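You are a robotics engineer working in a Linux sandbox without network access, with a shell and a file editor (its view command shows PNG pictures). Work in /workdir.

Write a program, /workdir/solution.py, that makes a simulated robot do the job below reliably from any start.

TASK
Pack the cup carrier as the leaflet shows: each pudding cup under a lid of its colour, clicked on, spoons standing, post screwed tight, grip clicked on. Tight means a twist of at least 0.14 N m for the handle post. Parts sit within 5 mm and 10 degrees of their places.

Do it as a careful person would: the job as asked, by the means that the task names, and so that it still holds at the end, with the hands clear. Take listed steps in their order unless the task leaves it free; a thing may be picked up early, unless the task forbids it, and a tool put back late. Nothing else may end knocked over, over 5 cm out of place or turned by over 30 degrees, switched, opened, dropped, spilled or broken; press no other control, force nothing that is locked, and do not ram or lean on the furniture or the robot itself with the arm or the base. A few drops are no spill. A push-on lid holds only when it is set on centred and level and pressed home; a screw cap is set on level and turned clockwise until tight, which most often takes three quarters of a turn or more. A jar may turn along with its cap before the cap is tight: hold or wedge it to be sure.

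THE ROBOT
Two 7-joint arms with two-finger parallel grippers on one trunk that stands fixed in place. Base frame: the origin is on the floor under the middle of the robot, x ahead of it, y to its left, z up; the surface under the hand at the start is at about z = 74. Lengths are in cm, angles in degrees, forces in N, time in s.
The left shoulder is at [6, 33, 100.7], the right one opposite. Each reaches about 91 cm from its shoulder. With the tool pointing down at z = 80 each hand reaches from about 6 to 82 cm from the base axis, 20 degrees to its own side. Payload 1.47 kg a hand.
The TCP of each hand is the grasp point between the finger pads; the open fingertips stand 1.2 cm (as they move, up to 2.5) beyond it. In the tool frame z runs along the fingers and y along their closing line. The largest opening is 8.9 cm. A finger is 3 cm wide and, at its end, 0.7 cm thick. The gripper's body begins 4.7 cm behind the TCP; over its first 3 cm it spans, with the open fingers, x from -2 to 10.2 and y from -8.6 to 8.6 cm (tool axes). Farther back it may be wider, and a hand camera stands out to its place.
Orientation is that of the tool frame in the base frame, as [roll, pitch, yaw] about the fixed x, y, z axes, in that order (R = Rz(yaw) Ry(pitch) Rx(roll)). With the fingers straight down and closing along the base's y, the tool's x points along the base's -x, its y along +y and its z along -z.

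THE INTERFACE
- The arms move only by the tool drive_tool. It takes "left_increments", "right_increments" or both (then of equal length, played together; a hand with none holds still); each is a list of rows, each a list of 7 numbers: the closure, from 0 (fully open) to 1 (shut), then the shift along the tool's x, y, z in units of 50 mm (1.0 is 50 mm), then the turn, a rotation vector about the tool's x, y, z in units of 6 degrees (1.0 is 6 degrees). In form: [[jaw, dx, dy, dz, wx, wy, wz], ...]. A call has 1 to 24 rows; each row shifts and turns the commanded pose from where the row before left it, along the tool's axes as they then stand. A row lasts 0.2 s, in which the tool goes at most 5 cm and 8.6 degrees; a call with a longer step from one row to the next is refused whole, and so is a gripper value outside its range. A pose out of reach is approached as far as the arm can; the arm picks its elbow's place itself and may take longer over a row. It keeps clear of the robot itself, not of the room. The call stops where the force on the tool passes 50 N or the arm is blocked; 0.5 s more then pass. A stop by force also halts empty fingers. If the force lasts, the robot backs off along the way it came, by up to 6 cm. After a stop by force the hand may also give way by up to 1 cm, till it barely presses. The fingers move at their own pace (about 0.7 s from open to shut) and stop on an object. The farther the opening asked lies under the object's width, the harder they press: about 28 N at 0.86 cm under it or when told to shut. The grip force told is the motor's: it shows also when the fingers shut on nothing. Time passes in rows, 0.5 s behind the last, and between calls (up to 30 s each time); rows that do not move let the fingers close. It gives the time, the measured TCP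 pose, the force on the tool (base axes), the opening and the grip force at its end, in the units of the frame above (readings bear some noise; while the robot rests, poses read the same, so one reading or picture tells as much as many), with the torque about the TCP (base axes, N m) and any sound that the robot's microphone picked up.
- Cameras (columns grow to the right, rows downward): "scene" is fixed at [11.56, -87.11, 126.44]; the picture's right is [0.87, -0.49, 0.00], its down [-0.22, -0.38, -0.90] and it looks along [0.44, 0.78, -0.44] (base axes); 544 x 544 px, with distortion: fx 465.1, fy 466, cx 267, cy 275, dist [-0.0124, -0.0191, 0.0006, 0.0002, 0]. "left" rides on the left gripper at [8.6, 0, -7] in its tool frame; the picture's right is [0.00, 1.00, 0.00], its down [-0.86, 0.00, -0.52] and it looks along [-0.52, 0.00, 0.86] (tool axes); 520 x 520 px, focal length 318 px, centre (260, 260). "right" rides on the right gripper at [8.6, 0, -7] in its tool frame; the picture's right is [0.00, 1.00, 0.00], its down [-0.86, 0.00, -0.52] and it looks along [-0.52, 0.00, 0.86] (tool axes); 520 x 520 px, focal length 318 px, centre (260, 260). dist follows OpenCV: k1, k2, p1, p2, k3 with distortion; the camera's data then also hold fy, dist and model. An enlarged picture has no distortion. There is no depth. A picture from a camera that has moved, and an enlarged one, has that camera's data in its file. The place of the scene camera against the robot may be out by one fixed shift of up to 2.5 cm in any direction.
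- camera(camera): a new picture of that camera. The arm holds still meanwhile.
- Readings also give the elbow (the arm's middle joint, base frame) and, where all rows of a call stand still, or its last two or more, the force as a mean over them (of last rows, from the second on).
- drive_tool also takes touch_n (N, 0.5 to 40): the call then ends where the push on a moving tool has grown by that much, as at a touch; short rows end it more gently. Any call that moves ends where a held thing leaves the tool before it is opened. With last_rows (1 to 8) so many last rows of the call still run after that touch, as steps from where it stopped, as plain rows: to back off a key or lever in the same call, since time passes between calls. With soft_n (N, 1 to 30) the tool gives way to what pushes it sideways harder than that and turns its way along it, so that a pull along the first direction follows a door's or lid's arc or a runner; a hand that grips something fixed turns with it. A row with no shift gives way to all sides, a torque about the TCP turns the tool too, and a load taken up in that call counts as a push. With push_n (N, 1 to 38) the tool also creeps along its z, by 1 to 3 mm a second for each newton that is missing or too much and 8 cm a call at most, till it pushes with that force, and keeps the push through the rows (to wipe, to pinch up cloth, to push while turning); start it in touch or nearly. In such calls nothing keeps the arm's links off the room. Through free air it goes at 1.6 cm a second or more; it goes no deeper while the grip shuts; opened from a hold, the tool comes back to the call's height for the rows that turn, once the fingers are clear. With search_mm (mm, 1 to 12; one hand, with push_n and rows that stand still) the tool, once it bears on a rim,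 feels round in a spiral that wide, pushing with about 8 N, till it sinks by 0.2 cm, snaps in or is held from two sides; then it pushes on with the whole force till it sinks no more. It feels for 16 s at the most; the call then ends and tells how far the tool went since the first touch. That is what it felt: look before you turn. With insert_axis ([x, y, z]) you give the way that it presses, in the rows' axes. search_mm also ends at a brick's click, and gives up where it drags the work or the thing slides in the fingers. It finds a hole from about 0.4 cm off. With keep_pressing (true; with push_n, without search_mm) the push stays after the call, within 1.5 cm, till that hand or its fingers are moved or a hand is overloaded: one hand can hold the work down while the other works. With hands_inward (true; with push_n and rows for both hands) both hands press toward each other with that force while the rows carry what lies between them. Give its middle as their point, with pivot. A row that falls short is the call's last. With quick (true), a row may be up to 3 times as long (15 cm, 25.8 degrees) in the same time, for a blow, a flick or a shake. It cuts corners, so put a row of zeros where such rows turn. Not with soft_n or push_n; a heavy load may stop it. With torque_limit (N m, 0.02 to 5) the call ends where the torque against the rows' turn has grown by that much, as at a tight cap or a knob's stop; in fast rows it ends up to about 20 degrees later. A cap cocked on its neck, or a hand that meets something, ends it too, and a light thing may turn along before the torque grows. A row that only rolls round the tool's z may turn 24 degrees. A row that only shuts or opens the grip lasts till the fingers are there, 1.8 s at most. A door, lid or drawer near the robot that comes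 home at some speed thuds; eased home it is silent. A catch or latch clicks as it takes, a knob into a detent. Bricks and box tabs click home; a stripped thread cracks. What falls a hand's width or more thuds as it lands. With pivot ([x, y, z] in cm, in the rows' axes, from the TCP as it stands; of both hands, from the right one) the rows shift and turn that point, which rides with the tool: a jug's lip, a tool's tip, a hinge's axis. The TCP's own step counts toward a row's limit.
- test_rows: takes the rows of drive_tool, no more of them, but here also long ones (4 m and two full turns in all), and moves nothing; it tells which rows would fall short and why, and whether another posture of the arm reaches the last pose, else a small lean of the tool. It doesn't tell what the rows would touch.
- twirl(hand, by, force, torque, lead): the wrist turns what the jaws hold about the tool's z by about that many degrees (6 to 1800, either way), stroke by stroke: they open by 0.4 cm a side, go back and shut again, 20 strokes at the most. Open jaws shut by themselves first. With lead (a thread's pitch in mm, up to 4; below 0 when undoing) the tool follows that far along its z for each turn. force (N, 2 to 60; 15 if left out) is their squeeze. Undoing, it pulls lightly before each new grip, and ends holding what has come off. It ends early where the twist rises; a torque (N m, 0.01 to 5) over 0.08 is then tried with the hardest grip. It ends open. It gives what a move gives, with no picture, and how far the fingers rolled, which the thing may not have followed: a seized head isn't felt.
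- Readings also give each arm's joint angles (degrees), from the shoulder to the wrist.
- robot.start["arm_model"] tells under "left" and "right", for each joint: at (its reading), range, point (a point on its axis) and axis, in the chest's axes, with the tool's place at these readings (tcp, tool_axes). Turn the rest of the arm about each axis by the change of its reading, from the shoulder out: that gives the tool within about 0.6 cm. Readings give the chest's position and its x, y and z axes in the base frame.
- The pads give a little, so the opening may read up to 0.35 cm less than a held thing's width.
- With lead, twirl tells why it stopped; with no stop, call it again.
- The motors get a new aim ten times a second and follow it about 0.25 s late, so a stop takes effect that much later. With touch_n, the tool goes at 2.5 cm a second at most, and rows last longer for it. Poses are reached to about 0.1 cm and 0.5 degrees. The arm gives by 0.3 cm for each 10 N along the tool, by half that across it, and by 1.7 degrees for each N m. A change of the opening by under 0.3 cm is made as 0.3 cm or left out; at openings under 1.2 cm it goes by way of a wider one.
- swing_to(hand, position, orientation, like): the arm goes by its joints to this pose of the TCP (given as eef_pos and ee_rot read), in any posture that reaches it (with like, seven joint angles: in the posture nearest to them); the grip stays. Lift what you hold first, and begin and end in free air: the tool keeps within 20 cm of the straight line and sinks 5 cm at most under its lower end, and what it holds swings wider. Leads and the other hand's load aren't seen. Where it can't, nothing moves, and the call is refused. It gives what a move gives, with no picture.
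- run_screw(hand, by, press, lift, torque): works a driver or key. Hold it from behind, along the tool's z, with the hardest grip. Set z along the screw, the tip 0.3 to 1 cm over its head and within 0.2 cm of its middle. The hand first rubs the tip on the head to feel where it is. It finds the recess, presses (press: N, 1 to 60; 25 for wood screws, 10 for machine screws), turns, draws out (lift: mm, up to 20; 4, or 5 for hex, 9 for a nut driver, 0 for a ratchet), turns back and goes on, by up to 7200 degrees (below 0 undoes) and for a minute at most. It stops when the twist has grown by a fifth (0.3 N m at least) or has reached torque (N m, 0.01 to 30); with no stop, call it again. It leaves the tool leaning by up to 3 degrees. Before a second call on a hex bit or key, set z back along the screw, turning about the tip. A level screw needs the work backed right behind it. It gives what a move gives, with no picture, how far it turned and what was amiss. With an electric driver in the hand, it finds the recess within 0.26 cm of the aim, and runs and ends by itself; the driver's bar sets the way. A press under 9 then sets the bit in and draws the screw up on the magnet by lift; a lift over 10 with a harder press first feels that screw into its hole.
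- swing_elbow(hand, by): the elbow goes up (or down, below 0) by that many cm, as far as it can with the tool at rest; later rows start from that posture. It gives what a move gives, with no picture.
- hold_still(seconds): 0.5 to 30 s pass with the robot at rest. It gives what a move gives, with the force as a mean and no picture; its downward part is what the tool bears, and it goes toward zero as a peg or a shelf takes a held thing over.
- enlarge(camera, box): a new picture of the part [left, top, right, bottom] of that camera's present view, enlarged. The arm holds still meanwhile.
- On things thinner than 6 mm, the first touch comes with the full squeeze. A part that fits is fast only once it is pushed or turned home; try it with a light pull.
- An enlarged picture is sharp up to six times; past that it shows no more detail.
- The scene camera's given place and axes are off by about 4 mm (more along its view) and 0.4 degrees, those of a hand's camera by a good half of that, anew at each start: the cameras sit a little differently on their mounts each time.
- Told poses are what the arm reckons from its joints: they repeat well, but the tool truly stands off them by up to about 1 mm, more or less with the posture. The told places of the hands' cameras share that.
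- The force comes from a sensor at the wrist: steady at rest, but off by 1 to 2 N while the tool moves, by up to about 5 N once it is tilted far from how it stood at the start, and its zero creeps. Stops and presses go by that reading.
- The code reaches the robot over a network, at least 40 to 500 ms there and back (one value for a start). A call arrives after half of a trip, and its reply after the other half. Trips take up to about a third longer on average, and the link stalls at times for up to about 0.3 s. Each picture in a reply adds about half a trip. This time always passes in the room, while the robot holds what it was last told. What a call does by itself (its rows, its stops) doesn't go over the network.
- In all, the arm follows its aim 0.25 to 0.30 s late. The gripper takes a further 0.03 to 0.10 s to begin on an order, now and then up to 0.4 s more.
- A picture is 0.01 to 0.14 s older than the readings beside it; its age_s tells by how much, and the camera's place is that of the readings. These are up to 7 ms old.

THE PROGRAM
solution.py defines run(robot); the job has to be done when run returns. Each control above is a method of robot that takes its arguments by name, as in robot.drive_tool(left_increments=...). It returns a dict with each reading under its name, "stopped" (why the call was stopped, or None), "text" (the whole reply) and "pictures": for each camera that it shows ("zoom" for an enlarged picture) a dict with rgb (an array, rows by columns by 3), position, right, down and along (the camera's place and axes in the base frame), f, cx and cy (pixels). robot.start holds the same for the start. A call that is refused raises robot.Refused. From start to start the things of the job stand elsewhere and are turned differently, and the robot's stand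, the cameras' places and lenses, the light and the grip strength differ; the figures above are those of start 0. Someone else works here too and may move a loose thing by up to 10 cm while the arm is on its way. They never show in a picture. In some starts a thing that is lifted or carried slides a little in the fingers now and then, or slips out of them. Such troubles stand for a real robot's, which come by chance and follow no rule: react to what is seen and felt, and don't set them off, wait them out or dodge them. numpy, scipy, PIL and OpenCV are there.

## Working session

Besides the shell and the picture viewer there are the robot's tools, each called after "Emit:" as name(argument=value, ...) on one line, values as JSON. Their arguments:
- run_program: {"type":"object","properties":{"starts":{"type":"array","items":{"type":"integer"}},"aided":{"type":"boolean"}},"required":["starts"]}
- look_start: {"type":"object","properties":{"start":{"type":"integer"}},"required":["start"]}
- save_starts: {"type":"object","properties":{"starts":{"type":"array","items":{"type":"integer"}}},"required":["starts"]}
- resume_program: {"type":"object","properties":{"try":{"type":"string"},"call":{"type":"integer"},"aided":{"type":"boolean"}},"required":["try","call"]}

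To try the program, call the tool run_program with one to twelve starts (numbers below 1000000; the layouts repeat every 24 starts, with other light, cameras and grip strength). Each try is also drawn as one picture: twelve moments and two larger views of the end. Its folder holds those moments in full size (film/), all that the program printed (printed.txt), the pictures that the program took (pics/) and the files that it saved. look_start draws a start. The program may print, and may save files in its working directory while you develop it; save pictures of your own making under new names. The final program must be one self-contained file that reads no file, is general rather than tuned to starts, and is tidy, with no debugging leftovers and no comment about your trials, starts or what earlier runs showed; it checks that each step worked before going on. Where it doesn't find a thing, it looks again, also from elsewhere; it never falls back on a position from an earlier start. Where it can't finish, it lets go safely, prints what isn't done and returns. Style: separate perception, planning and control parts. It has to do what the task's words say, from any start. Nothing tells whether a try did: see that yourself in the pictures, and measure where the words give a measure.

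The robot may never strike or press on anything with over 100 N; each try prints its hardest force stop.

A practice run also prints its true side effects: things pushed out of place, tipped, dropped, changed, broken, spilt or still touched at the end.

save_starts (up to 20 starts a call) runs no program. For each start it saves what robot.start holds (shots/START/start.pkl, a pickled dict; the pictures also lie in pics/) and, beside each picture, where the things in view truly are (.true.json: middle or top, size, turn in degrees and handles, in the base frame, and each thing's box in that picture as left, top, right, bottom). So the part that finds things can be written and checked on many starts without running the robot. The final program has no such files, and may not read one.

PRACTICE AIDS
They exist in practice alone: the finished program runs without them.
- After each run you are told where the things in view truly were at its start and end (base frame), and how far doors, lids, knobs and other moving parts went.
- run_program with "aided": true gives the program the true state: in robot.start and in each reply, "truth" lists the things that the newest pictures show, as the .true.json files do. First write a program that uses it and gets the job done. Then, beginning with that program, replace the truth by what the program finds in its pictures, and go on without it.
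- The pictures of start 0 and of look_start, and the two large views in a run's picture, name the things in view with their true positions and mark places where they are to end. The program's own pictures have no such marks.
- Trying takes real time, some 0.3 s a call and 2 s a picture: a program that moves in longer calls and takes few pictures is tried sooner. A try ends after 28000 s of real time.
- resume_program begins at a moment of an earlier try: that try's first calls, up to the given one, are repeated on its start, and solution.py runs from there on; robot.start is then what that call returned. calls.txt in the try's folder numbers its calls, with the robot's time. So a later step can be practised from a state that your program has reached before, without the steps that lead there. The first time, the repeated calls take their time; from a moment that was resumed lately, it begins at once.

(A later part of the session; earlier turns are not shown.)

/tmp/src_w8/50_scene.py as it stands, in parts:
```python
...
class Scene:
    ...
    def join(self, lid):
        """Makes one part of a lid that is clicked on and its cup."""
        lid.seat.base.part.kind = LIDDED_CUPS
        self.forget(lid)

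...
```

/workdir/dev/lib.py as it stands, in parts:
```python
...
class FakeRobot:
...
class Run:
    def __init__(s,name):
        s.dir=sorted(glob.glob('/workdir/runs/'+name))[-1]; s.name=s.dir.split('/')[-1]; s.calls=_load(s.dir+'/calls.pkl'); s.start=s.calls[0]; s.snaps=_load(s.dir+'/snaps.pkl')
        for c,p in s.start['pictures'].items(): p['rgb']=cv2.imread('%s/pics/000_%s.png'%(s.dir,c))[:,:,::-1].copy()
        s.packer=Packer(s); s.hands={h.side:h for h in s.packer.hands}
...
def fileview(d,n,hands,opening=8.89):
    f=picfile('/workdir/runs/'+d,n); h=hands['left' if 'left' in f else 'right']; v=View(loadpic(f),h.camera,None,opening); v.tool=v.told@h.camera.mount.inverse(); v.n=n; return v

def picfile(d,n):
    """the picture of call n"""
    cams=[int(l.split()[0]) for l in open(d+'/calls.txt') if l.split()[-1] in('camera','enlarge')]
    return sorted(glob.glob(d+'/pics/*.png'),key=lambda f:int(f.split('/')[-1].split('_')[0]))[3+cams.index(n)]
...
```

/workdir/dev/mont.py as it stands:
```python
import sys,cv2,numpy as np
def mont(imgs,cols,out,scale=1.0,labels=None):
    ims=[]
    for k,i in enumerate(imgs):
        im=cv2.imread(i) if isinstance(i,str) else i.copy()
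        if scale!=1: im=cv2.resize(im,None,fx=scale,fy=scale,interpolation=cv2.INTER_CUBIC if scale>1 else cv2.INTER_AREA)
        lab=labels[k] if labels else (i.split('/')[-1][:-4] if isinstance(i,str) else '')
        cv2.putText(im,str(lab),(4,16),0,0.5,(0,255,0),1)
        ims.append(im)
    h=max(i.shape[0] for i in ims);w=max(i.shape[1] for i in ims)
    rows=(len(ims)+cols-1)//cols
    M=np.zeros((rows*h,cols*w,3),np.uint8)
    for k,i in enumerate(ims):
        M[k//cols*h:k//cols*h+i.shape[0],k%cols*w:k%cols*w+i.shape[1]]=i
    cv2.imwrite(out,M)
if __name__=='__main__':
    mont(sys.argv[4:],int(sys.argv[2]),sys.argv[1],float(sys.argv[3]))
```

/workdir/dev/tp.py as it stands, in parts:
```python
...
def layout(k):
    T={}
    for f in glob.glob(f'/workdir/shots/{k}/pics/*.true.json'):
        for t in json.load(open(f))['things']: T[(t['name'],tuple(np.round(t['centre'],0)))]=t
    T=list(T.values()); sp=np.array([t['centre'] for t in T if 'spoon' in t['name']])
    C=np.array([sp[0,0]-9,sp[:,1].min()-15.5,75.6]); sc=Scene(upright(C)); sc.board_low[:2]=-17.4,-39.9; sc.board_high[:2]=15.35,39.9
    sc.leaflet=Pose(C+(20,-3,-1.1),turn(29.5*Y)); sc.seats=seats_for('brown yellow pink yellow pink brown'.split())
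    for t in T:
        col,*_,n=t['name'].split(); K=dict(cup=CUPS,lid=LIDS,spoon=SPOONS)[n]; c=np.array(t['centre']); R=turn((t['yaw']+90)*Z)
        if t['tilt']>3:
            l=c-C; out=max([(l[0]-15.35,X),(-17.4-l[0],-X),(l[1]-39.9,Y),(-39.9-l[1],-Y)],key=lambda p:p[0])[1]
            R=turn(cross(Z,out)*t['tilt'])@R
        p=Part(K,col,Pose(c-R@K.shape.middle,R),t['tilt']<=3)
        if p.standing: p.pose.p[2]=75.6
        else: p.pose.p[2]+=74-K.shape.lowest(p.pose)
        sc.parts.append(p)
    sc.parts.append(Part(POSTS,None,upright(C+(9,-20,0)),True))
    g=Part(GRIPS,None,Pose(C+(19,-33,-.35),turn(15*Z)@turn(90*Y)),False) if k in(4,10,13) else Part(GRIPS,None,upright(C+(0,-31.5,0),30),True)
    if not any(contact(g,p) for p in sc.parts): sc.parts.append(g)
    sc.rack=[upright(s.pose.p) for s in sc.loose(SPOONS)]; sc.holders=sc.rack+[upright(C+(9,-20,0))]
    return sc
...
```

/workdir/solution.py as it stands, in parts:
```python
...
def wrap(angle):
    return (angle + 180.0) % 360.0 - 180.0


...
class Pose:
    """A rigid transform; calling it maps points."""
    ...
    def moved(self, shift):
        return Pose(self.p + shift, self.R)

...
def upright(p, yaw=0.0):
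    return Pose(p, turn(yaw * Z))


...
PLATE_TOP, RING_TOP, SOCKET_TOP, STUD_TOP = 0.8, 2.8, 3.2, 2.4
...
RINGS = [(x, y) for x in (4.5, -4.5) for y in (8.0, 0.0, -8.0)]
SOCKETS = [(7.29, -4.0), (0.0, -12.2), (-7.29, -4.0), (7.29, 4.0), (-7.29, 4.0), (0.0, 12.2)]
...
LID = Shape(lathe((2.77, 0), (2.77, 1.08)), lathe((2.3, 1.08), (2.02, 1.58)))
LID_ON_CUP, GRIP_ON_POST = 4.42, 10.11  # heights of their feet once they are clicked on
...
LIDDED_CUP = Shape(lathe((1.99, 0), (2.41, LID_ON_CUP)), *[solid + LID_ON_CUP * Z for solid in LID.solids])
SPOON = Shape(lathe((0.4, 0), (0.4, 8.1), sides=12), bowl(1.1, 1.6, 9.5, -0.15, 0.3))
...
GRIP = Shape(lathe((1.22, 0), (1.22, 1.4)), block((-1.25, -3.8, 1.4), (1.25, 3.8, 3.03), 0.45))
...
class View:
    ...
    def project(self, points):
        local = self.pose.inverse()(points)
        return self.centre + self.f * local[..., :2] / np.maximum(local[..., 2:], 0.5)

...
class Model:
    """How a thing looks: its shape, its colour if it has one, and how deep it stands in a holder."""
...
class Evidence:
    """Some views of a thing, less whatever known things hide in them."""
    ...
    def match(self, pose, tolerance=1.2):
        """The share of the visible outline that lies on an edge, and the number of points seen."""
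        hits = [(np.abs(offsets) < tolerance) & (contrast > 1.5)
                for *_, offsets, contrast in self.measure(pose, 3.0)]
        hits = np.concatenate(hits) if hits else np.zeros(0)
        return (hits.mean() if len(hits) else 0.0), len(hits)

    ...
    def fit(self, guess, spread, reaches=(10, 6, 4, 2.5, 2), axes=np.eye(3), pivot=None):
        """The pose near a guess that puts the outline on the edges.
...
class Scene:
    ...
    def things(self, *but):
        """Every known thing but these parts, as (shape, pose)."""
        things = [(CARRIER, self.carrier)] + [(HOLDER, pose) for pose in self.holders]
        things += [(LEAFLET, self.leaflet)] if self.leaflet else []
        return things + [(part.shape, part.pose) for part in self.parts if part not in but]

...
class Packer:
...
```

Emit:
run_program(starts=[212,213,214,215,216,217,218,219,220,221,222,223], aided=false)

```text
start 212: the program ran to its end; ended at 1163 s after 700 calls; force stops 0; side effects: none; picture: runs/032_start212/film.png
truly, at the start (base frame, cm): yellow pudding cup middle [61.2, 33.1, 78.1], turned -75.0 degrees; teal sundae spoon middle [70.0, 34.0, 81.1], turned -90.0 degrees; pink pudding cup middle [47.3, 25.2, 78.1], turned -119.0 degrees; teal sundae spoon middle [70.0, 29.7, 81.1], turned -90.0 degrees; brown pudding cup middle [43.8, 8.2, 78.1], turned 137.0 degrees; teal sundae spoon middle [70.0, 25.4, 81.1], turned -90.0 degrees; brown pudding cup middle [63.3, 20.1, 78.1], turned -66.0 degrees; teal sundae spoon middle [70.0, 21.1, 81.1], turned -90.0 degrees; yellow pudding cup middle [45.5, 16.5, 78.1], turned -62.0 degrees; teal sundae spoon middle [70.0, 16.8, 81.1], turned -90.0 degrees; pink pudding cup middle [45.0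, -1.7, 78.1], turned -57.0 degrees; teal sundae spoon middle [70.0, 12.5, 81.1], turned -90.0 degrees; yellow cup lid middle [74.7, -42.5, 76.2], turned 174.0 degrees; pink cup lid middle [54.5, -26.8, 76.4], turned -4.0 degrees; brown cup lid middle [42.8, -26.8, 76.1], turned -113.0 degrees; brown cup lid middle [43.3, -40.8, 76.0], turned -99.0 degrees
truly, at the end (base frame, cm): yellow pudding cup middle [65.6, -3.0, 78.9], turned -88.0 degrees; teal sundae spoon middle [61.0, 9.1, 81.9], turned -89.0 degrees; pink pudding cup middle [56.5, -3.1, 78.9], turned -89.0 degrees; teal sundae spoon middle [53.7, 1.1, 81.9], turned -90.0 degrees; brown pudding cup middle [56.5, -11.0, 78.9], turned -89.0 degrees; teal sundae spoon middle [68.3, 1.0, 81.9], turned -89.0 degrees; brown pudding cup middle [65.5, 5.0, 78.9], turned -92.0 degrees; teal sundae spoon middle [53.6, -7.0, 81.9], turned -91.0 degrees; yellow pudding cup middle [56.5, 5.0, 78.9], turned -93.0 degrees; teal sundae spoon middle [61.0, -15.3, 81.9], turned -90.0 degrees; pink pudding cup middle [65.4, -11.1, 78.9], turned -92.0 degrees; teal sundae spoon middle [68.2, -7.1, 81.9], turned -89.0 degrees; yellow cup lid middle [56.5, 5.0, 81.6], turned -95.0 degrees; pink cup lid middle [56.5, -3.1, 81.6], turned 0.0 degrees; brown cup lid middle [65.5, 5.0, 81.6], turned 115.0 degrees; brown cup lid middle [56.5, -11.0, 81.6], turned -62.0 degrees
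Looking again: the yellow cup slipped from the fingers.
Looking again: the pink lid is not where it was.
The carrier is packed.

start 213: the program ran to its end; ended at 1042 s after 583 calls; force stops 0; side effects: none; picture: runs/032_start213/film.png
truly, at the start (base frame, cm): yellow pudding cup middle [56.0, 28.1, 78.1], turned -173.0 degrees; teal sundae spoon middle [70.0, 34.0, 81.1], turned -90.0 degrees; pink pudding cup middle [75.6, 23.6, 78.1], turned 108.0 degrees; teal sundae spoon middle [70.0, 29.7, 81.1], turned -90.0 degrees; brown pudding cup middle [55.2, 35.2, 78.1], turned 99.0 degrees; teal sundae spoon middle [70.0, 25.4, 81.1], turned -90.0 degrees; brown pudding cup middle [56.9, 19.2, 78.1], turned -23.0 degrees; teal sundae spoon middle [70.0, 21.1, 81.1], turned -90.0 degrees; yellow pudding cup middle [47.5, 3.2, 78.1], turned -72.0 degrees; teal sundae spoon middle [70.0, 16.8, 81.1], turned -90.0 degrees; pink pudding cup middle [46.7, 14.1, 78.1], turned -143.0 degrees; teal sundae spoon middle [70.0, 12.5, 81.1], turned -90.0 degrees; yellow cup lid middle [47.7, -5.1, 76.4], turned 84.0 degrees; pink cup lid middle [54.4, -31.3, 76.4], turned 156.0 degrees; brown cup lid middle [74.4, -29.2, 76.4], turned 100.0 degrees; brown cup lid middle [67.2, -43.7, 76.1], turned 74.0 degrees
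truly, at the end (base frame, cm): yellow pudding cup middle [56.6, 5.0, 78.9], turned -90.0 degrees; teal sundae spoon middle [61.0, 9.3, 81.9], turned -90.0 degrees; pink pudding cup middle [65.6, -11.0, 78.9], turned -88.0 degrees; teal sundae spoon middle [53.8, 1.0, 81.9], turned -90.0 degrees; brown pudding cup middle [56.6, -11.0, 78.9], turned -91.0 degrees; teal sundae spoon middle [68.4, 1.0, 81.9], turned -90.0 degrees; brown pudding cup middle [65.6, 5.1, 78.9], turned -91.0 degrees; teal sundae spoon middle [53.8, -7.0, 81.9], turned -90.0 degrees; yellow pudding cup middle [65.6, -2.9, 78.9], turned -91.0 degrees; teal sundae spoon middle [61.0, -15.2, 81.9], turned -90.0 degrees; pink pudding cup middle [56.5, -3.0, 78.9], turned -90.0 degrees; teal sundae spoon middle [68.3, -7.0, 81.9], turned -90.0 degrees; yellow cup lid middle [56.6, 5.0, 81.6], turned 100.0 degrees; pink cup lid middle [56.5, -3.0, 81.6], turned -127.0 degrees; brown cup lid middle [56.6, -11.0, 81.6], turned 160.0 degrees; brown cup lid middle [65.6, 5.1, 81.6], turned -153.0 degrees
The carrier is packed.

start 214: the program ran to its end; ended at 1181 s after 662 calls; force stops 0; side effects: none; picture: runs/032_start214/film.png
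truly, at the start (base frame, cm): yellow pudding cup middle [44.8, -9.2, 78.1], turned -81.0 degrees; teal sundae spoon middle [70.0, 19.0, 81.1], turned -90.0 degrees; pink pudding cup middle [60.7, 0.9, 78.1], turned -124.0 degrees; teal sundae spoon middle [70.0, 14.7, 81.1], turned -90.0 degrees; brown pudding cup middle [63.8, 19.1, 78.1], turned 40.0 degrees; teal sundae spoon middle [70.0, 10.4, 81.1], turned -90.0 degrees; brown pudding cup middle [46.9, -18.0, 78.1], turned 64.0 degrees; teal sundae spoon middle [70.0, 6.1, 81.1], turned -90.0 degrees; yellow pudding cup middle [47.0, 10.1, 78.1], turned 121.0 degrees; teal sundae spoon middle [70.0, 1.8, 81.1], turned -90.0 degrees; pink pudding cup middle [49.0, 0.5, 78.1], turned -90.0 degrees; teal sundae spoon middle [70.0, -2.5, 81.1], turned -90.0 degrees; yellow cup lid middle [58.5, -36.5, 76.4], turned -90.0 degrees; pink cup lid middle [49.0, -45.2, 76.4], turned -90.0 degrees; brown cup lid middle [74.6, -55.0, 76.4], turned -115.0 degrees; brown cup lid middle [45.1, -56.3, 76.3], turned 15.0 degrees
truly, at the end (base frame, cm): yellow pudding cup middle [65.5, -18.0, 78.9], turned -93.0 degrees; teal sundae spoon middle [60.9, -5.5, 82.0], turned -89.0 degrees; pink pudding cup middle [65.6, -26.1, 78.9], turned -90.0 degrees; teal sundae spoon middle [53.7, -14.0, 81.9], turned -90.0 degrees; brown pudding cup middle [56.4, -26.0, 78.9], turned -90.0 degrees; teal sundae spoon middle [68.2, -14.0, 81.9], turned -90.0 degrees; brown pudding cup middle [65.4, -10.1, 78.9], turned -90.0 degrees; teal sundae spoon middle [53.7, -22.1, 81.9], turned -90.0 degrees; yellow pudding cup middle [56.5, -10.1, 78.9], turned -89.0 degrees; teal sundae spoon middle [61.0, -30.2, 81.9], turned -90.0 degrees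; pink pudding cup middle [56.4, -18.0, 78.9], turned -90.0 degrees; teal sundae spoon middle [68.3, -22.0, 81.9], turned -89.0 degrees; yellow cup lid middle [65.5, -18.0, 81.6], turned -88.0 degrees; pink cup lid middle [56.4, -18.0, 81.6], turned -91.0 degrees; brown cup lid middle [65.4, -10.1, 81.6], turned -9.0 degrees; brown cup lid middle [56.4, -26.0, 81.6], turned -96.0 degrees
Looking again: the pink cup is not where it was.
The carrier is packed.

start 215: the program ran to its end; ended at 1234 s after 664 calls; force stops 0; side effects: none; picture: runs/032_start215/film.png
truly, at the start (base frame, cm): yellow pudding cup middle [53.2, 18.9, 78.1], turned 171.0 degrees; teal sundae spoon middle [70.0, 34.0, 81.1], turned -90.0 degrees; pink pudding cup middle [80.3, 36.0, 76.3], turned 84.0 degrees; teal sundae spoon middle [70.0, 29.7, 81.1], turned -90.0 degrees; brown pudding cup middle [47.0, 2.0, 78.1], turned 124.0 degrees; teal sundae spoon middle [70.0, 25.4, 81.1], turned -90.0 degrees; brown pudding cup middle [63.8, 21.9, 78.1], turned 14.0 degrees; teal sundae spoon middle [70.0, 21.1, 81.1], turned -90.0 degrees; yellow pudding cup middle [55.0, 41.4, 76.2], turned 178.0 degrees; teal sundae spoon middle [70.0, 16.8, 81.1], turned -90.0 degrees; pink pudding cup middle [64.0, 31.5, 78.1], turned 49.0 degrees; teal sundae spoon middle [70.0, 12.5, 81.1], turned -90.0 degrees; yellow cup lid middle [58.5, -21.5, 76.4], turned -90.0 degrees; pink cup lid middle [44.6, -33.5, 76.4], turned 0.0 degrees; brown cup lid middle [45.6, -23.1, 76.4], turned -2.0 degrees; brown cup lid middle [48.1, -41.6, 76.4], turned 47.0 degrees
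truly, at the end (base frame, cm): yellow pudding cup middle [56.4, 4.9, 78.9], turned -90.0 degrees; teal sundae spoon middle [61.3, 9.2, 82.0], turned -90.0 degrees; pink pudding cup middle [65.6, -11.0, 78.9], turned -92.0 degrees; teal sundae spoon middle [53.7, 1.0, 81.9], turned -90.0 degrees; brown pudding cup middle [65.5, 5.1, 78.9], turned -88.0 degrees; teal sundae spoon middle [68.3, 1.0, 81.9], turned -90.0 degrees; brown pudding cup middle [56.4, -10.9, 78.9], turned -89.0 degrees; teal sundae spoon middle [53.7, -6.9, 81.9], turned -90.0 degrees; yellow pudding cup middle [65.4, -3.1, 78.9], turned -87.0 degrees; teal sundae spoon middle [60.9, -15.5, 82.0], turned -90.0 degrees; pink pudding cup middle [56.5, -3.0, 78.9], turned -91.0 degrees; teal sundae spoon middle [68.2, -7.0, 81.9], turned -90.0 degrees; yellow cup lid middle [65.4, -3.1, 81.6], turned -90.0 degrees; pink cup lid middle [65.6, -11.0, 81.6], turned 0.0 degrees; brown cup lid middle [65.5, 5.1, 81.6], turned 43.0 degrees; brown cup lid middle [56.4, -10.9, 81.6], turned 48.0 degrees
The carrier is packed.

start 216: the program ran to its end; ended at 1080 s after 710 calls; force stops 0; side effects: none; picture: runs/032_start216/film.png
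truly, at the start (base frame, cm): yellow pudding cup middle [49.9, 9.4, 78.1], turned -87.0 degrees; teal sundae spoon middle [70.0, 29.0, 81.1], turned -90.0 degrees; pink pudding cup middle [60.7, 13.2, 78.1], turned -120.0 degrees; teal sundae spoon middle [70.0, 24.7, 81.1], turned -90.0 degrees; brown pudding cup middle [44.0, 18.1, 78.1], turned -85.0 degrees; teal sundae spoon middle [70.0, 20.4, 81.1], turned -90.0 degrees; brown pudding cup middle [74.9, 30.6, 78.1], turned 15.0 degrees; teal sundae spoon middle [70.0, 16.1, 81.1], turned -90.0 degrees; yellow pudding cup middle [58.9, 24.3, 78.1], turned 56.0 degrees; teal sundae spoon middle [70.0, 11.8, 81.1], turned -90.0 degrees; pink pudding cup middle [45.0, -4.3, 78.1], turned 88.0 degrees; teal sundae spoon middle [70.0, 7.5, 81.1], turned -90.0 degrees; yellow cup lid middle [58.5, -26.5, 76.4], turned -90.0 degrees; pink cup lid middle [44.4, -35.7, 76.4], turned -67.0 degrees; brown cup lid middle [76.3, -42.4, 76.4], turned 27.0 degrees; brown cup lid middle [56.6, -48.6, 76.1], turned -178.0 degrees
truly, at the end (base frame, cm): yellow pudding cup middle [56.6, 0.1, 78.9], turned -87.0 degrees; teal sundae spoon middle [61.0, 4.3, 81.9], turned -90.0 degrees; pink pudding cup middle [65.5, -16.0, 78.9], turned -90.0 degrees; teal sundae spoon middle [53.7, -4.0, 81.9], turned -90.0 degrees; brown pudding cup middle [65.4, -0.1, 78.9], turned -88.0 degrees; teal sundae spoon middle [68.5, -4.3, 82.0], turned -91.0 degrees; brown pudding cup middle [56.4, -16.0, 78.9], turned -90.0 degrees; teal sundae spoon middle [53.7, -12.0, 81.9], turned -90.0 degrees; yellow pudding cup middle [65.6, -8.0, 78.9], turned -90.0 degrees; teal sundae spoon middle [61.0, -20.2, 81.9], turned -90.0 degrees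; pink pudding cup middle [56.6, -7.9, 78.9], turned -91.0 degrees; teal sundae spoon middle [68.3, -12.0, 81.9], turned -89.0 degrees; yellow cup lid middle [56.6, 0.1, 81.6], turned -58.0 degrees; pink cup lid middle [65.5, -16.0, 81.6], turned -67.0 degrees; brown cup lid middle [65.4, -0.1, 81.6], turned 77.0 degrees; brown cup lid middle [56.4, -16.0, 81.6], turned -43.0 degrees
Looking again: the left arm fell short.
The carrier is packed.

start 217: the program ran to its end; ended at 1337 s after 741 calls; force stops 0; side effects: none; picture: runs/032_start217/film.png
truly, at the start (base frame, cm): yellow pudding cup middle [57.3, 23.6, 78.1], turned -84.0 degrees; teal sundae spoon middle [75.0, 34.0, 81.1], turned -90.0 degrees; pink pudding cup middle [56.1, 16.0, 78.1], turned 122.0 degrees; teal sundae spoon middle [75.0, 29.7, 81.1], turned -90.0 degrees; brown pudding cup middle [55.5, 34.8, 78.1], turned 168.0 degrees; teal sundae spoon middle [75.0, 25.4, 81.1], turned -90.0 degrees; brown pudding cup middle [86.3, 31.8, 76.2], turned 82.0 degrees; teal sundae spoon middle [75.0, 21.1, 81.1], turned -90.0 degrees; yellow pudding cup middle [68.0, 33.1, 78.1], turned 135.0 degrees; teal sundae spoon middle [75.0, 16.8, 81.1], turned -90.0 degrees; pink pudding cup middle [50.0, 7.8, 78.1], turned 72.0 degrees; teal sundae spoon middle [75.0, 12.5, 81.1], turned -90.0 degrees; yellow cup lid middle [63.5, -21.5, 76.4], turned -90.0 degrees; pink cup lid middle [54.0, -30.2, 76.4], turned -90.0 degrees; brown cup lid middle [63.5, -38.9, 76.4], turned -90.0 degrees; brown cup lid middle [55.4, -23.1, 76.4], turned 95.0 degrees
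truly, at the end (base frame, cm): yellow pudding cup middle [61.5, 4.9, 78.9], turned -87.0 degrees; teal sundae spoon middle [66.0, 9.3, 81.9], turned -90.0 degrees; pink pudding cup middle [70.4, -11.0, 78.9], turned -88.0 degrees; teal sundae spoon middle [58.6, 1.1, 81.9], turned -90.0 degrees; brown pudding cup middle [70.4, 5.0, 78.9], turned -93.0 degrees; teal sundae spoon middle [73.3, 1.0, 81.9], turned -90.0 degrees; brown pudding cup middle [61.5, -11.0, 78.9], turned -92.0 degrees; teal sundae spoon middle [58.7, -7.0, 81.9], turned -90.0 degrees; yellow pudding cup middle [70.5, -3.0, 78.9], turned -91.0 degrees; teal sundae spoon middle [66.0, -15.2, 81.9], turned -90.0 degrees; pink pudding cup middle [61.4, -3.0, 78.9], turned -90.0 degrees; yellow cup lid middle [70.5, -3.0, 81.6], turned 15.0 degrees; pink cup lid middle [70.4, -11.0, 81.6], turned -90.0 degrees; brown cup lid middle [61.5, -11.0, 81.6], turned -88.0 degrees; brown cup lid middle [70.4, 5.0, 81.6], turned 79.0 degrees; yellow cup lid middle [61.5, 4.9, 81.6], turned 70.0 degrees
Looking again: the yellow cup slipped from the fingers.
Looking again: the brown cup did not stay where it was put.
The carrier is packed.

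start 218: the program ran to its end; ended at 978 s after 611 calls; force stops 0; side effects: none; picture: runs/032_start218/film.png
truly, at the start (base frame, cm): yellow pudding cup middle [46.6, 36.8, 78.1], turned -78.0 degrees; teal sundae spoon middle [70.0, 39.0, 81.1], turned -90.0 degrees; pink pudding cup middle [61.0, 25.9, 78.1], turned 93.0 degrees; teal sundae spoon middle [70.0, 34.7, 81.1], turned -90.0 degrees; brown pudding cup middle [75.0, 39.2, 78.1], turned 4.0 degrees; teal sundae spoon middle [70.0, 30.4, 81.1], turned -90.0 degrees; brown pudding cup middle [46.2, 12.3, 78.1], turned 70.0 degrees; teal sundae spoon middle [70.0, 26.1, 81.1], turned -90.0 degrees; yellow pudding cup middle [61.8, 40.9, 78.1], turned 26.0 degrees; teal sundae spoon middle [70.0, 21.8, 81.1], turned -90.0 degrees; pink pudding cup middle [49.9, 26.2, 78.1], turned 77.0 degrees; teal sundae spoon middle [70.0, 17.5, 81.1], turned -90.0 degrees; yellow cup lid middle [62.3, -16.6, 76.4], turned -91.0 degrees; pink cup lid middle [44.3, -21.1, 76.4], turned 139.0 degrees; brown cup lid middle [58.0, -38.7, 76.1], turned -155.0 degrees; brown cup lid middle [70.5, -28.1, 76.4], turned -165.0 degrees
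truly, at the end (base frame, cm): yellow pudding cup middle [56.4, 9.9, 78.9], turned -88.0 degrees; teal sundae spoon middle [61.0, 13.9, 82.0], turned -89.0 degrees; pink pudding cup middle [56.5, 2.0, 78.9], turned -90.0 degrees; teal sundae spoon middle [53.7, 6.1, 81.9], turned -90.0 degrees; brown pudding cup middle [65.3, 10.1, 78.9], turned -90.0 degrees; teal sundae spoon middle [68.2, 6.1, 81.9], turned -90.0 degrees; brown pudding cup middle [56.5, -6.0, 78.9], turned -90.0 degrees; teal sundae spoon middle [54.0, -2.0, 82.0], turned -90.0 degrees; yellow pudding cup middle [65.4, 2.0, 78.9], turned -90.0 degrees; teal sundae spoon middle [61.0, -10.2, 81.9], turned -90.0 degrees; pink pudding cup middle [65.4, -6.0, 78.9], turned -87.0 degrees; teal sundae spoon middle [68.3, -1.9, 81.9], turned -90.0 degrees; yellow cup lid middle [56.4, 9.9, 81.6], turned -179.0 degrees; pink cup lid middle [56.5, 2.0, 81.6], turned 19.0 degrees; brown cup lid middle [65.3, 10.1, 81.6], turned -17.0 degrees; brown cup lid middle [56.5, -6.0, 81.6], turned -150.0 degrees
The carrier is packed.

start 219: the program ran to its end; ended at 1371 s after 804 calls; force stops 0; side effects: none; picture: runs/032_start219/film.png
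truly, at the start (base frame, cm): yellow pudding cup middle [54.0, 19.0, 78.1], turned -90.0 degrees; teal sundae spoon middle [75.0, 29.0, 81.1], turned -90.0 degrees; pink pudding cup middle [62.0, 10.3, 78.1], turned -114.0 degrees; teal sundae spoon middle [75.0, 24.7, 81.1], turned -90.0 degrees; brown pudding cup middle [51.9, 36.6, 76.2], turned 12.0 degrees; teal sundae spoon middle [75.0, 20.4, 81.1], turned -90.0 degrees; brown pudding cup middle [85.2, 21.7, 76.2], turned -91.0 degrees; teal sundae spoon middle [75.0, 16.1, 81.1], turned -90.0 degrees; yellow pudding cup middle [65.1, 23.0, 78.1], turned -145.0 degrees; teal sundae spoon middle [75.0, 11.8, 81.1], turned -90.0 degrees; pink pudding cup middle [52.5, 5.3, 78.1], turned -119.0 degrees; teal sundae spoon middle [75.0, 7.5, 81.1], turned -90.0 degrees; yellow cup lid middle [49.3, -3.7, 76.4], turned -92.0 degrees; pink cup lid middle [65.2, -45.6, 76.4], turned 154.0 degrees; brown cup lid middle [53.0, -43.9, 76.4], turned 125.0 degrees; brown cup lid middle [82.2, -44.6, 76.1], turned -24.0 degrees
truly, at the end (base frame, cm): yellow pudding cup middle [61.6, -0.1, 78.9], turned -91.0 degrees; teal sundae spoon middle [65.9, -20.4, 82.0], turned -90.0 degrees; pink pudding cup middle [70.6, -16.0, 78.9], turned -92.0 degrees; teal sundae spoon middle [66.3, 4.2, 82.0], turned -90.0 degrees; brown pudding cup middle [70.5, 0.0, 78.9], turned -91.0 degrees; teal sundae spoon middle [58.7, -3.6, 82.0], turned -90.0 degrees; brown pudding cup middle [61.6, -16.0, 78.9], turned -93.0 degrees; teal sundae spoon middle [73.3, -3.9, 81.9], turned -90.0 degrees; yellow pudding cup middle [70.6, -8.0, 78.9], turned -91.0 degrees; teal sundae spoon middle [58.6, -11.9, 81.9], turned -90.0 degrees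; pink pudding cup middle [61.5, -7.9, 78.9], turned -90.0 degrees; teal sundae spoon middle [73.6, -12.2, 82.0], turned -90.0 degrees; yellow cup lid middle [61.6, -0.1, 81.6], turned -92.0 degrees; pink cup lid middle [70.6, -16.0, 81.6], turned 151.0 degrees; brown cup lid middle [61.6, -16.0, 81.6], turned 123.0 degrees; brown cup lid middle [70.5, 0.0, 81.6], turned -101.0 degrees
Looking again: the pink lid is not where it was.
Looking again: the spoon did not stay where it was put.
The carrier is packed.

start 220: the program ran to its end; ended at 1023 s after 627 calls; force stops 0; side effects: none; picture: runs/032_start220/film.png
truly, at the start (base frame, cm): yellow pudding cup middle [64.9, 14.1, 78.1], turned 179.0 degrees; teal sundae spoon middle [70.0, 24.0, 81.1], turned -90.0 degrees; pink pudding cup middle [44.4, -2.6, 78.1], turned 102.0 degrees; teal sundae spoon middle [70.0, 19.7, 81.1], turned -90.0 degrees; brown pudding cup middle [44.2, 23.1, 78.1], turned 55.0 degrees; teal sundae spoon middle [70.0, 15.4, 81.1], turned -90.0 degrees; brown pudding cup middle [65.6, 26.9, 78.1], turned -85.0 degrees; teal sundae spoon middle [70.0, 11.1, 81.1], turned -90.0 degrees; yellow pudding cup middle [75.4, 26.2, 78.1], turned 137.0 degrees; teal sundae spoon middle [70.0, 6.8, 81.1], turned -90.0 degrees; pink pudding cup middle [46.3, -14.0, 78.1], turned -135.0 degrees; teal sundae spoon middle [70.0, 2.5, 81.1], turned -90.0 degrees; yellow cup lid middle [73.7, -39.7, 76.4], turned 141.0 degrees; pink cup lid middle [47.1, -43.2, 76.4], turned 162.0 degrees; brown cup lid middle [60.9, -43.7, 76.4], turned 178.0 degrees; brown cup lid middle [44.9, -52.2, 76.2], turned 156.0 degrees
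truly, at the end (base frame, cm): yellow pudding cup middle [56.5, -5.0, 78.9], turned -91.0 degrees; teal sundae spoon middle [61.0, -0.8, 81.9], turned -90.0 degrees; pink pudding cup middle [65.4, -20.9, 78.9], turned -89.0 degrees; teal sundae spoon middle [53.8, -9.0, 81.9], turned -90.0 degrees; brown pudding cup middle [56.6, -21.0, 78.9], turned -90.0 degrees; teal sundae spoon middle [68.3, -9.1, 81.9], turned -90.0 degrees; brown pudding cup middle [65.6, -5.1, 78.9], turned -90.0 degrees; teal sundae spoon middle [53.7, -17.0, 81.9], turned -90.0 degrees; yellow pudding cup middle [65.5, -12.9, 78.9], turned -91.0 degrees; teal sundae spoon middle [61.0, -25.3, 81.9], turned -90.0 degrees; pink pudding cup middle [56.4, -13.0, 78.9], turned -90.0 degrees; teal sundae spoon middle [68.3, -17.0, 81.9], turned -90.0 degrees; yellow cup lid middle [56.5, -5.0, 81.6], turned 158.0 degrees; pink cup lid middle [65.4, -20.9, 81.6], turned 179.0 degrees; brown cup lid middle [65.6, -5.1, 81.6], turned 178.0 degrees; brown cup lid middle [56.6, -21.0, 81.6], turned -39.0 degrees
The carrier is packed.

start 221: the program ran to its end; ended at 1530 s after 982 calls; force stops 0; side effects: none; picture: runs/032_start221/film.png
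truly, at the start (base frame, cm): yellow pudding cup middle [80.9, 34.1, 76.3], turned 88.0 degrees; teal sundae spoon middle [70.0, 39.0, 81.1], turned -90.0 degrees; pink pudding cup middle [64.5, 21.3, 78.1], turned -13.0 degrees; teal sundae spoon middle [70.0, 34.7, 81.1], turned -90.0 degrees; brown pudding cup middle [46.2, 39.9, 78.1], turned 85.0 degrees; teal sundae spoon middle [70.0, 30.4, 81.1], turned -90.0 degrees; brown pudding cup middle [54.0, 29.2, 78.1], turned -36.0 degrees; teal sundae spoon middle [70.0, 26.1, 81.1], turned -90.0 degrees; yellow pudding cup middle [56.6, 37.8, 78.1], turned -53.0 degrees; teal sundae spoon middle [70.0, 21.8, 81.1], turned -90.0 degrees; pink pudding cup middle [65.2, 29.6, 78.1], turned 94.0 degrees; teal sundae spoon middle [70.0, 17.5, 81.1], turned -90.0 degrees; yellow cup lid middle [64.0, -23.4, 76.4], turned -168.0 degrees; pink cup lid middle [44.3, -37.1, 76.1], turned 174.0 degrees; brown cup lid middle [74.1, -33.8, 76.4], turned 163.0 degrees; brown cup lid middle [48.9, -17.2, 76.4], turned 121.0 degrees
truly, at the end (base frame, cm): yellow pudding cup middle [56.6, 10.0, 78.9], turned -88.0 degrees; teal sundae spoon middle [61.0, 14.2, 81.9], turned -90.0 degrees; pink pudding cup middle [56.5, 1.9, 78.9], turned -89.0 degrees; teal sundae spoon middle [53.7, 5.9, 81.9], turned -90.0 degrees; brown pudding cup middle [65.6, 9.9, 78.9], turned -90.0 degrees; teal sundae spoon middle [68.2, 6.0, 81.9], turned -90.0 degrees; brown pudding cup middle [56.4, -6.1, 78.9], turned -88.0 degrees; teal sundae spoon middle [53.9, -1.8, 82.0], turned -89.0 degrees; yellow pudding cup middle [65.5, 2.0, 78.9], turned -87.0 degrees; teal sundae spoon middle [61.0, -10.3, 81.9], turned -90.0 degrees; pink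 pudding cup middle [65.6, -6.1, 78.9], turned -91.0 degrees; teal sundae spoon middle [68.2, -2.0, 81.9], turned -90.0 degrees; yellow cup lid middle [65.5, 2.0, 81.6], turned -168.0 degrees; pink cup lid middle [56.5, 1.9, 81.6], turned -161.0 degrees; brown cup lid middle [56.4, -6.1, 81.6], turned 178.0 degrees; brown cup lid middle [65.6, 9.9, 81.6], turned 122.0 degrees
Looking again: the brown cup slipped from the fingers.
Looking again: the brown cup is not where it was.
Looking again: the pink cup slipped from the fingers.
Looking again: the pink cup slipped from the fingers.
Looking again: the grip slipped from the fingers.
The carrier is packed.

start 222: the program ran to its end; ended at 1305 s after 707 calls; force stops 0; side effects: none; picture: runs/032_start222/film.png
truly, at the start (base frame, cm): yellow pudding cup middle [64.3, 31.1, 78.1], turned -156.0 degrees; teal sundae spoon middle [75.0, 29.0, 81.1], turned -90.0 degrees; pink pudding cup middle [49.6, 2.2, 78.1], turned 64.0 degrees; teal sundae spoon middle [75.0, 24.7, 81.1], turned -90.0 degrees; brown pudding cup middle [53.1, 22.4, 78.1], turned -174.0 degrees; teal sundae spoon middle [75.0, 20.4, 81.1], turned -90.0 degrees; brown pudding cup middle [66.3, 17.2, 78.1], turned 105.0 degrees; teal sundae spoon middle [75.0, 16.1, 81.1], turned -90.0 degrees; yellow pudding cup middle [87.3, 24.2, 76.3], turned 101.0 degrees; teal sundae spoon middle [75.0, 11.8, 81.1], turned -90.0 degrees; pink pudding cup middle [57.2, 13.5, 78.1], turned 38.0 degrees; teal sundae spoon middle [75.0, 7.5, 81.1], turned -90.0 degrees; yellow cup lid middle [50.8, -17.0, 76.4], turned 62.0 degrees; pink cup lid middle [57.5, -34.9, 76.4], turned -35.0 degrees; brown cup lid middle [62.0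, -44.1, 76.4], turned -164.0 degrees; brown cup lid middle [51.2, -25.8, 76.4], turned -105.0 degrees
truly, at the end (base frame, cm): yellow pudding cup middle [61.6, 0.0, 78.9], turned -92.0 degrees; teal sundae spoon middle [66.0, 4.2, 81.9], turned -90.0 degrees; pink pudding cup middle [61.6, -8.0, 78.9], turned -84.0 degrees; teal sundae spoon middle [58.5, -3.7, 82.0], turned -90.0 degrees; brown pudding cup middle [61.4, -15.9, 78.9], turned -92.0 degrees; teal sundae spoon middle [73.3, -4.0, 81.9], turned -90.0 degrees; brown pudding cup middle [70.5, 0.0, 78.9], turned -93.0 degrees; teal sundae spoon middle [58.7, -12.0, 81.9], turned -90.0 degrees; yellow pudding cup middle [70.6, -8.0, 78.9], turned -87.0 degrees; pink pudding cup middle [70.6, -16.0, 78.9], turned -90.0 degrees; yellow cup lid middle [70.6, -8.0, 81.6], turned 106.0 degrees; brown cup lid middle [61.4, -15.9, 81.6], turned -164.0 degrees; brown cup lid middle [70.5, 0.0, 81.6], turned 15.0 degrees; yellow cup lid middle [61.6, 0.0, 81.6], turned 74.0 degrees; pink cup lid middle [61.6, -8.0, 81.6], turned 19.0 degrees; handle post middle [66.0, -8.0, 82.2], turned -90.0 degrees
The carrier is packed.

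start 223: the program ran to its end; ended at 962 s after 617 calls; force stops 0; side effects: none; picture: runs/032_start223/film.png
truly, at the start (base frame, cm): yellow pudding cup middle [59.8, 1.8, 78.1], turned 167.0 degrees; teal sundae spoon middle [70.0, 19.0, 81.1], turned -90.0 degrees; pink pudding cup middle [80.8, 20.8, 76.2], turned 87.0 degrees; teal sundae spoon middle [70.0, 14.7, 81.1], turned -90.0 degrees; brown pudding cup middle [50.7, 13.8, 78.1], turned -52.0 degrees; teal sundae spoon middle [70.0, 10.4, 81.1], turned -90.0 degrees; brown pudding cup middle [58.5, 9.0, 78.1], turned -90.0 degrees; teal sundae spoon middle [70.0, 6.1, 81.1], turned -90.0 degrees; yellow pudding cup middle [59.5, 21.0, 78.1], turned -134.0 degrees; teal sundae spoon middle [70.0, 1.8, 81.1], turned -90.0 degrees; pink pudding cup middle [45.4, 0.7, 78.1], turned 124.0 degrees; teal sundae spoon middle [70.0, -2.5, 81.1], turned -90.0 degrees; yellow cup lid middle [58.5, -36.5, 76.4], turned -90.0 degrees; pink cup lid middle [59.5, -45.4, 76.4], turned 93.0 degrees; brown cup lid middle [73.0, -58.6, 76.1], turned 108.0 degrees; brown cup lid middle [47.2, -46.7, 76.4], turned -114.0 degrees
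truly, at the end (base frame, cm): teal sundae spoon middle [61.0, -5.8, 81.9], turned -90.0 degrees; teal sundae spoon middle [53.7, -14.0, 81.9], turned -90.0 degrees; brown pudding cup middle [65.4, -10.0, 78.9], turned -92.0 degrees; teal sundae spoon middle [68.3, -13.9, 81.9], turned -90.0 degrees; teal sundae spoon middle [68.3, -21.9, 81.9], turned -90.0 degrees; yellow cup lid middle [65.5, -17.9, 81.6], turned -89.0 degrees; brown cup lid middle [65.4, -10.0, 81.6], turned -114.0 degrees; yellow cup lid middle [56.5, -10.0, 81.6], turned -175.0 degrees; pink cup lid middle [56.5, -18.0, 81.6], turned 146.0 degrees; cup carrier middle [61.0, -18.0, 77.2], turned -90.0 degrees
The carrier is packed.
```

```bash
cd /workdir; cmp solution.py runs/032_start212/solution.py && echo "solution.py = tested file"; cd dev; python3 - <<'P'
from lib import *
H={h.side:h for h in Packer(FakeRobot(9)).hands}
C={212:(61,-3),213:(61,-3),214:(61,-18),215:(61,-3),216:(61,-8),217:(66,-3),218:(61,2),219:(66,-8),220:(61,-13),221:(61,2),222:(66,-8),223:(61,-18)}
pat='brown yellow pink yellow pink brown'.split(); ims=[]
for k,c in C.items():
    dd='032_start%d'%k; d='/workdir/runs/'+dd; cams=[int(l.split()[0]) for l in open(d+'/calls.txt') if l.split()[-1]=='camera']
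    for h in H.values(): h.camera.correction=Pose()
    V=[fileview(dd,n,H) for n in cams[-2:]]
    car=upright((*c,75.6)); things=[(LIDDED_CUP,car@upright((*r,PLATE_TOP))) for r in RINGS]+[(SPOON,car@upright((*s,PLATE_TOP))) for s in SOCKETS]
    g0=car@upright((0,0,PLATE_TOP+GRIP_ON_POST)); out=[]
    # each picture's own offset is taken from the lids around the grip
    for v in V:
        offs=[]
        for r,col in zip(RINGS,pat):
            p=car@upright((*r,PLATE_TOP+LID_ON_CUP)); e=Evidence(Model(LID,col),[v],things[6:]+[(GRIP,g0)]); q=e.fit(p,(.3,.3,0,0,0,0),(10,7,5,3,2))
            if e.match(q,1.5)[0]>.5: offs.append(q.p-p.p)
        o=np.median(offs,0) if offs else np.zeros(3); e=Evidence(Model(GRIP,None),[v]); q=e.fit(g0.moved(o),(.3,.3,0,0,0,3),(8,6,4,3,2,2))
        out.append('off %.2f yaw %+.1f fit %.2f lids %d'%(np.linalg.norm(q.p-g0.p-o),wrap(q.yaw),e.match(q,1.5)[0],len(offs)))
    print(k,' | '.join(out))
    v=min(V,key=lambda v:np.abs(v.project(car.p+6*Z)-v.centre).max()); u,w=v.project(car.p+6*Z).astype(int); im=cv2.copyMakeBorder(v.raw[:,:,::-1].copy(),220,220,220,220,0)[w+25:w+415,u+25:u+415]
    im=cv2.resize(im,(330,330)); cv2.putText(im,str(k),(5,22),0,.8,(0,255,0),2); ims.append(im)
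cv2.imwrite('/tmp/m.png',np.vstack([np.hstack(ims[k:k+4]) for k in (0,4,8)]))
e=[cv2.resize(cv2.imread(sorted(glob.glob('/workdir/runs/032_start%d/film/*.png'%k))[-1]),(250,250)) for k in C]
cv2.imwrite('/tmp/e.png',np.vstack([np.hstack(e[k:k+4]) for k in (0,4,8)]))
P
```

```text
solution.py = tested file
212 off 0.19 yaw +0.3 fit 0.93 lids 6 | off 0.11 yaw +0.5 fit 0.97 lids 6
213 off 0.15 yaw +1.1 fit 0.82 lids 6 | off 0.07 yaw +1.2 fit 0.81 lids 6
214 off 0.21 yaw +0.3 fit 0.74 lids 5 | off 0.12 yaw +0.1 fit 0.74 lids 6
215 off 0.32 yaw -0.1 fit 0.88 lids 6 | off 0.26 yaw -0.2 fit 0.84 lids 6
216 off 0.09 yaw -0.4 fit 0.82 lids 6 | off 0.13 yaw +1.7 fit 0.82 lids 6
217 off 0.14 yaw +1.1 fit 0.80 lids 6 | off 0.07 yaw +1.2 fit 0.69 lids 6
218 off 0.18 yaw +1.3 fit 0.93 lids 5 | off 0.15 yaw +1.3 fit 0.88 lids 6
219 off 0.13 yaw -0.2 fit 0.78 lids 6 | off 0.06 yaw +1.9 fit 0.84 lids 6
220 off 0.11 yaw +1.0 fit 0.77 lids 6 | off 0.03 yaw +1.3 fit 0.63 lids 6
221 off 0.12 yaw +1.4 fit 0.80 lids 6 | off 0.11 yaw +1.5 fit 0.73 lids 6
222 off 0.10 yaw +0.5 fit 0.83 lids 6 | off 0.12 yaw +0.5 fit 0.80 lids 5
223 off 0.09 yaw +1.8 fit 0.78 lids 6 | off 0.10 yaw +0.2 fit 0.78 lids 6
```

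View /tmp/m.png

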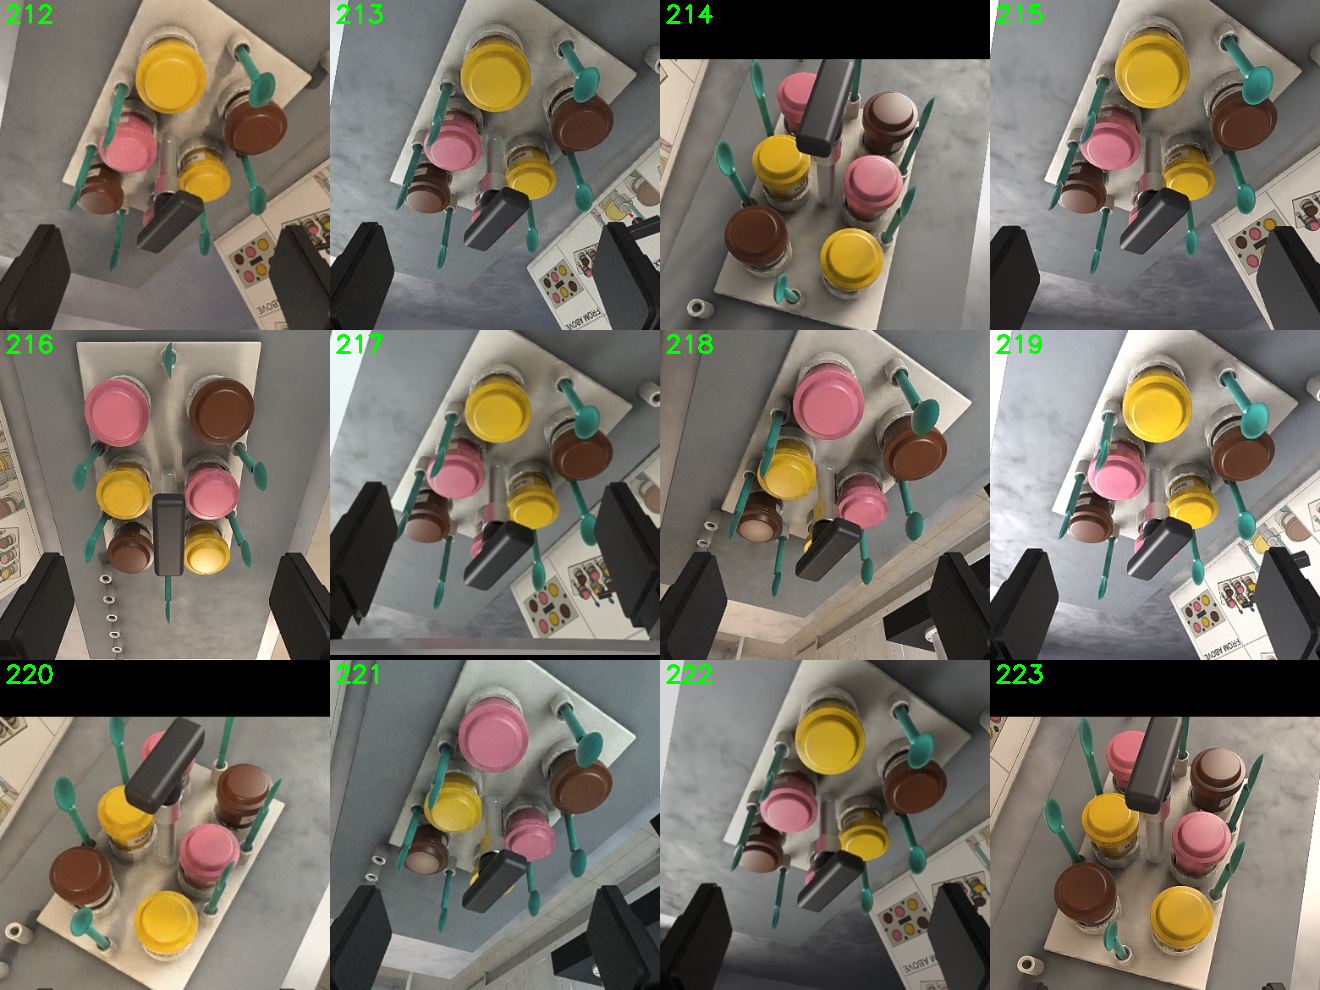

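View /tmp/e.png

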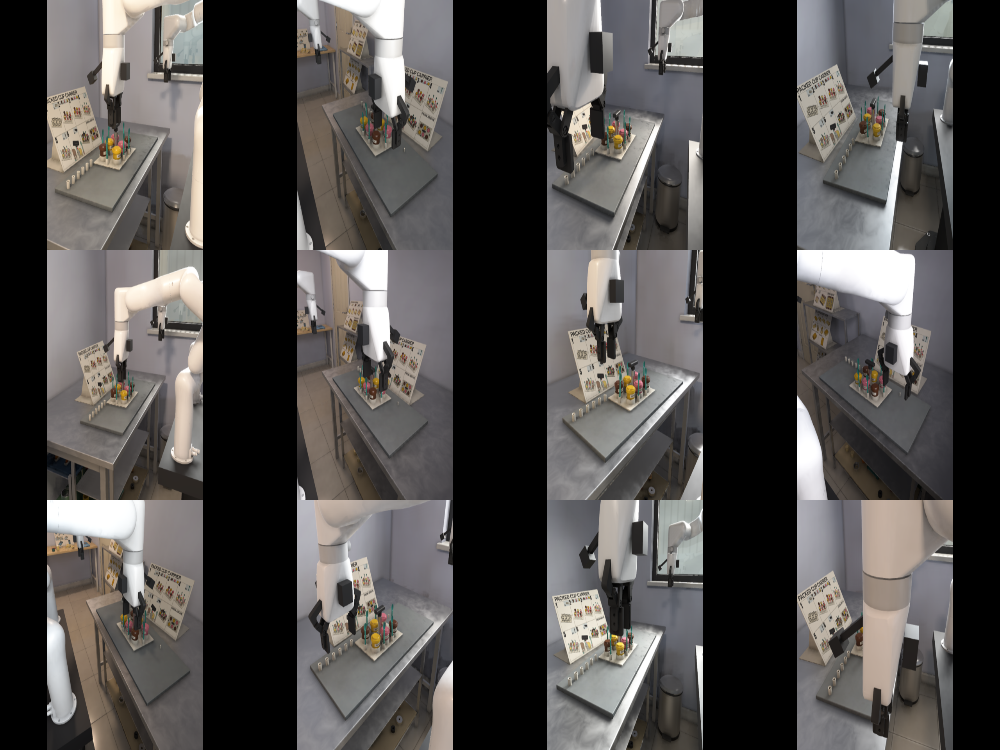

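```bash
cd /workdir && cmp solution.py dev/solution_032.py && echo "identical to tested file" && python3 -m py_compile solution.py && echo compiles && wc -l solution.py && grep -nE "open\(|pickle|np\.load|imread|imwrite|truth|\.save\(" solution.py | head
```

```text
identical to tested file
compiles
2594 solution.py
```

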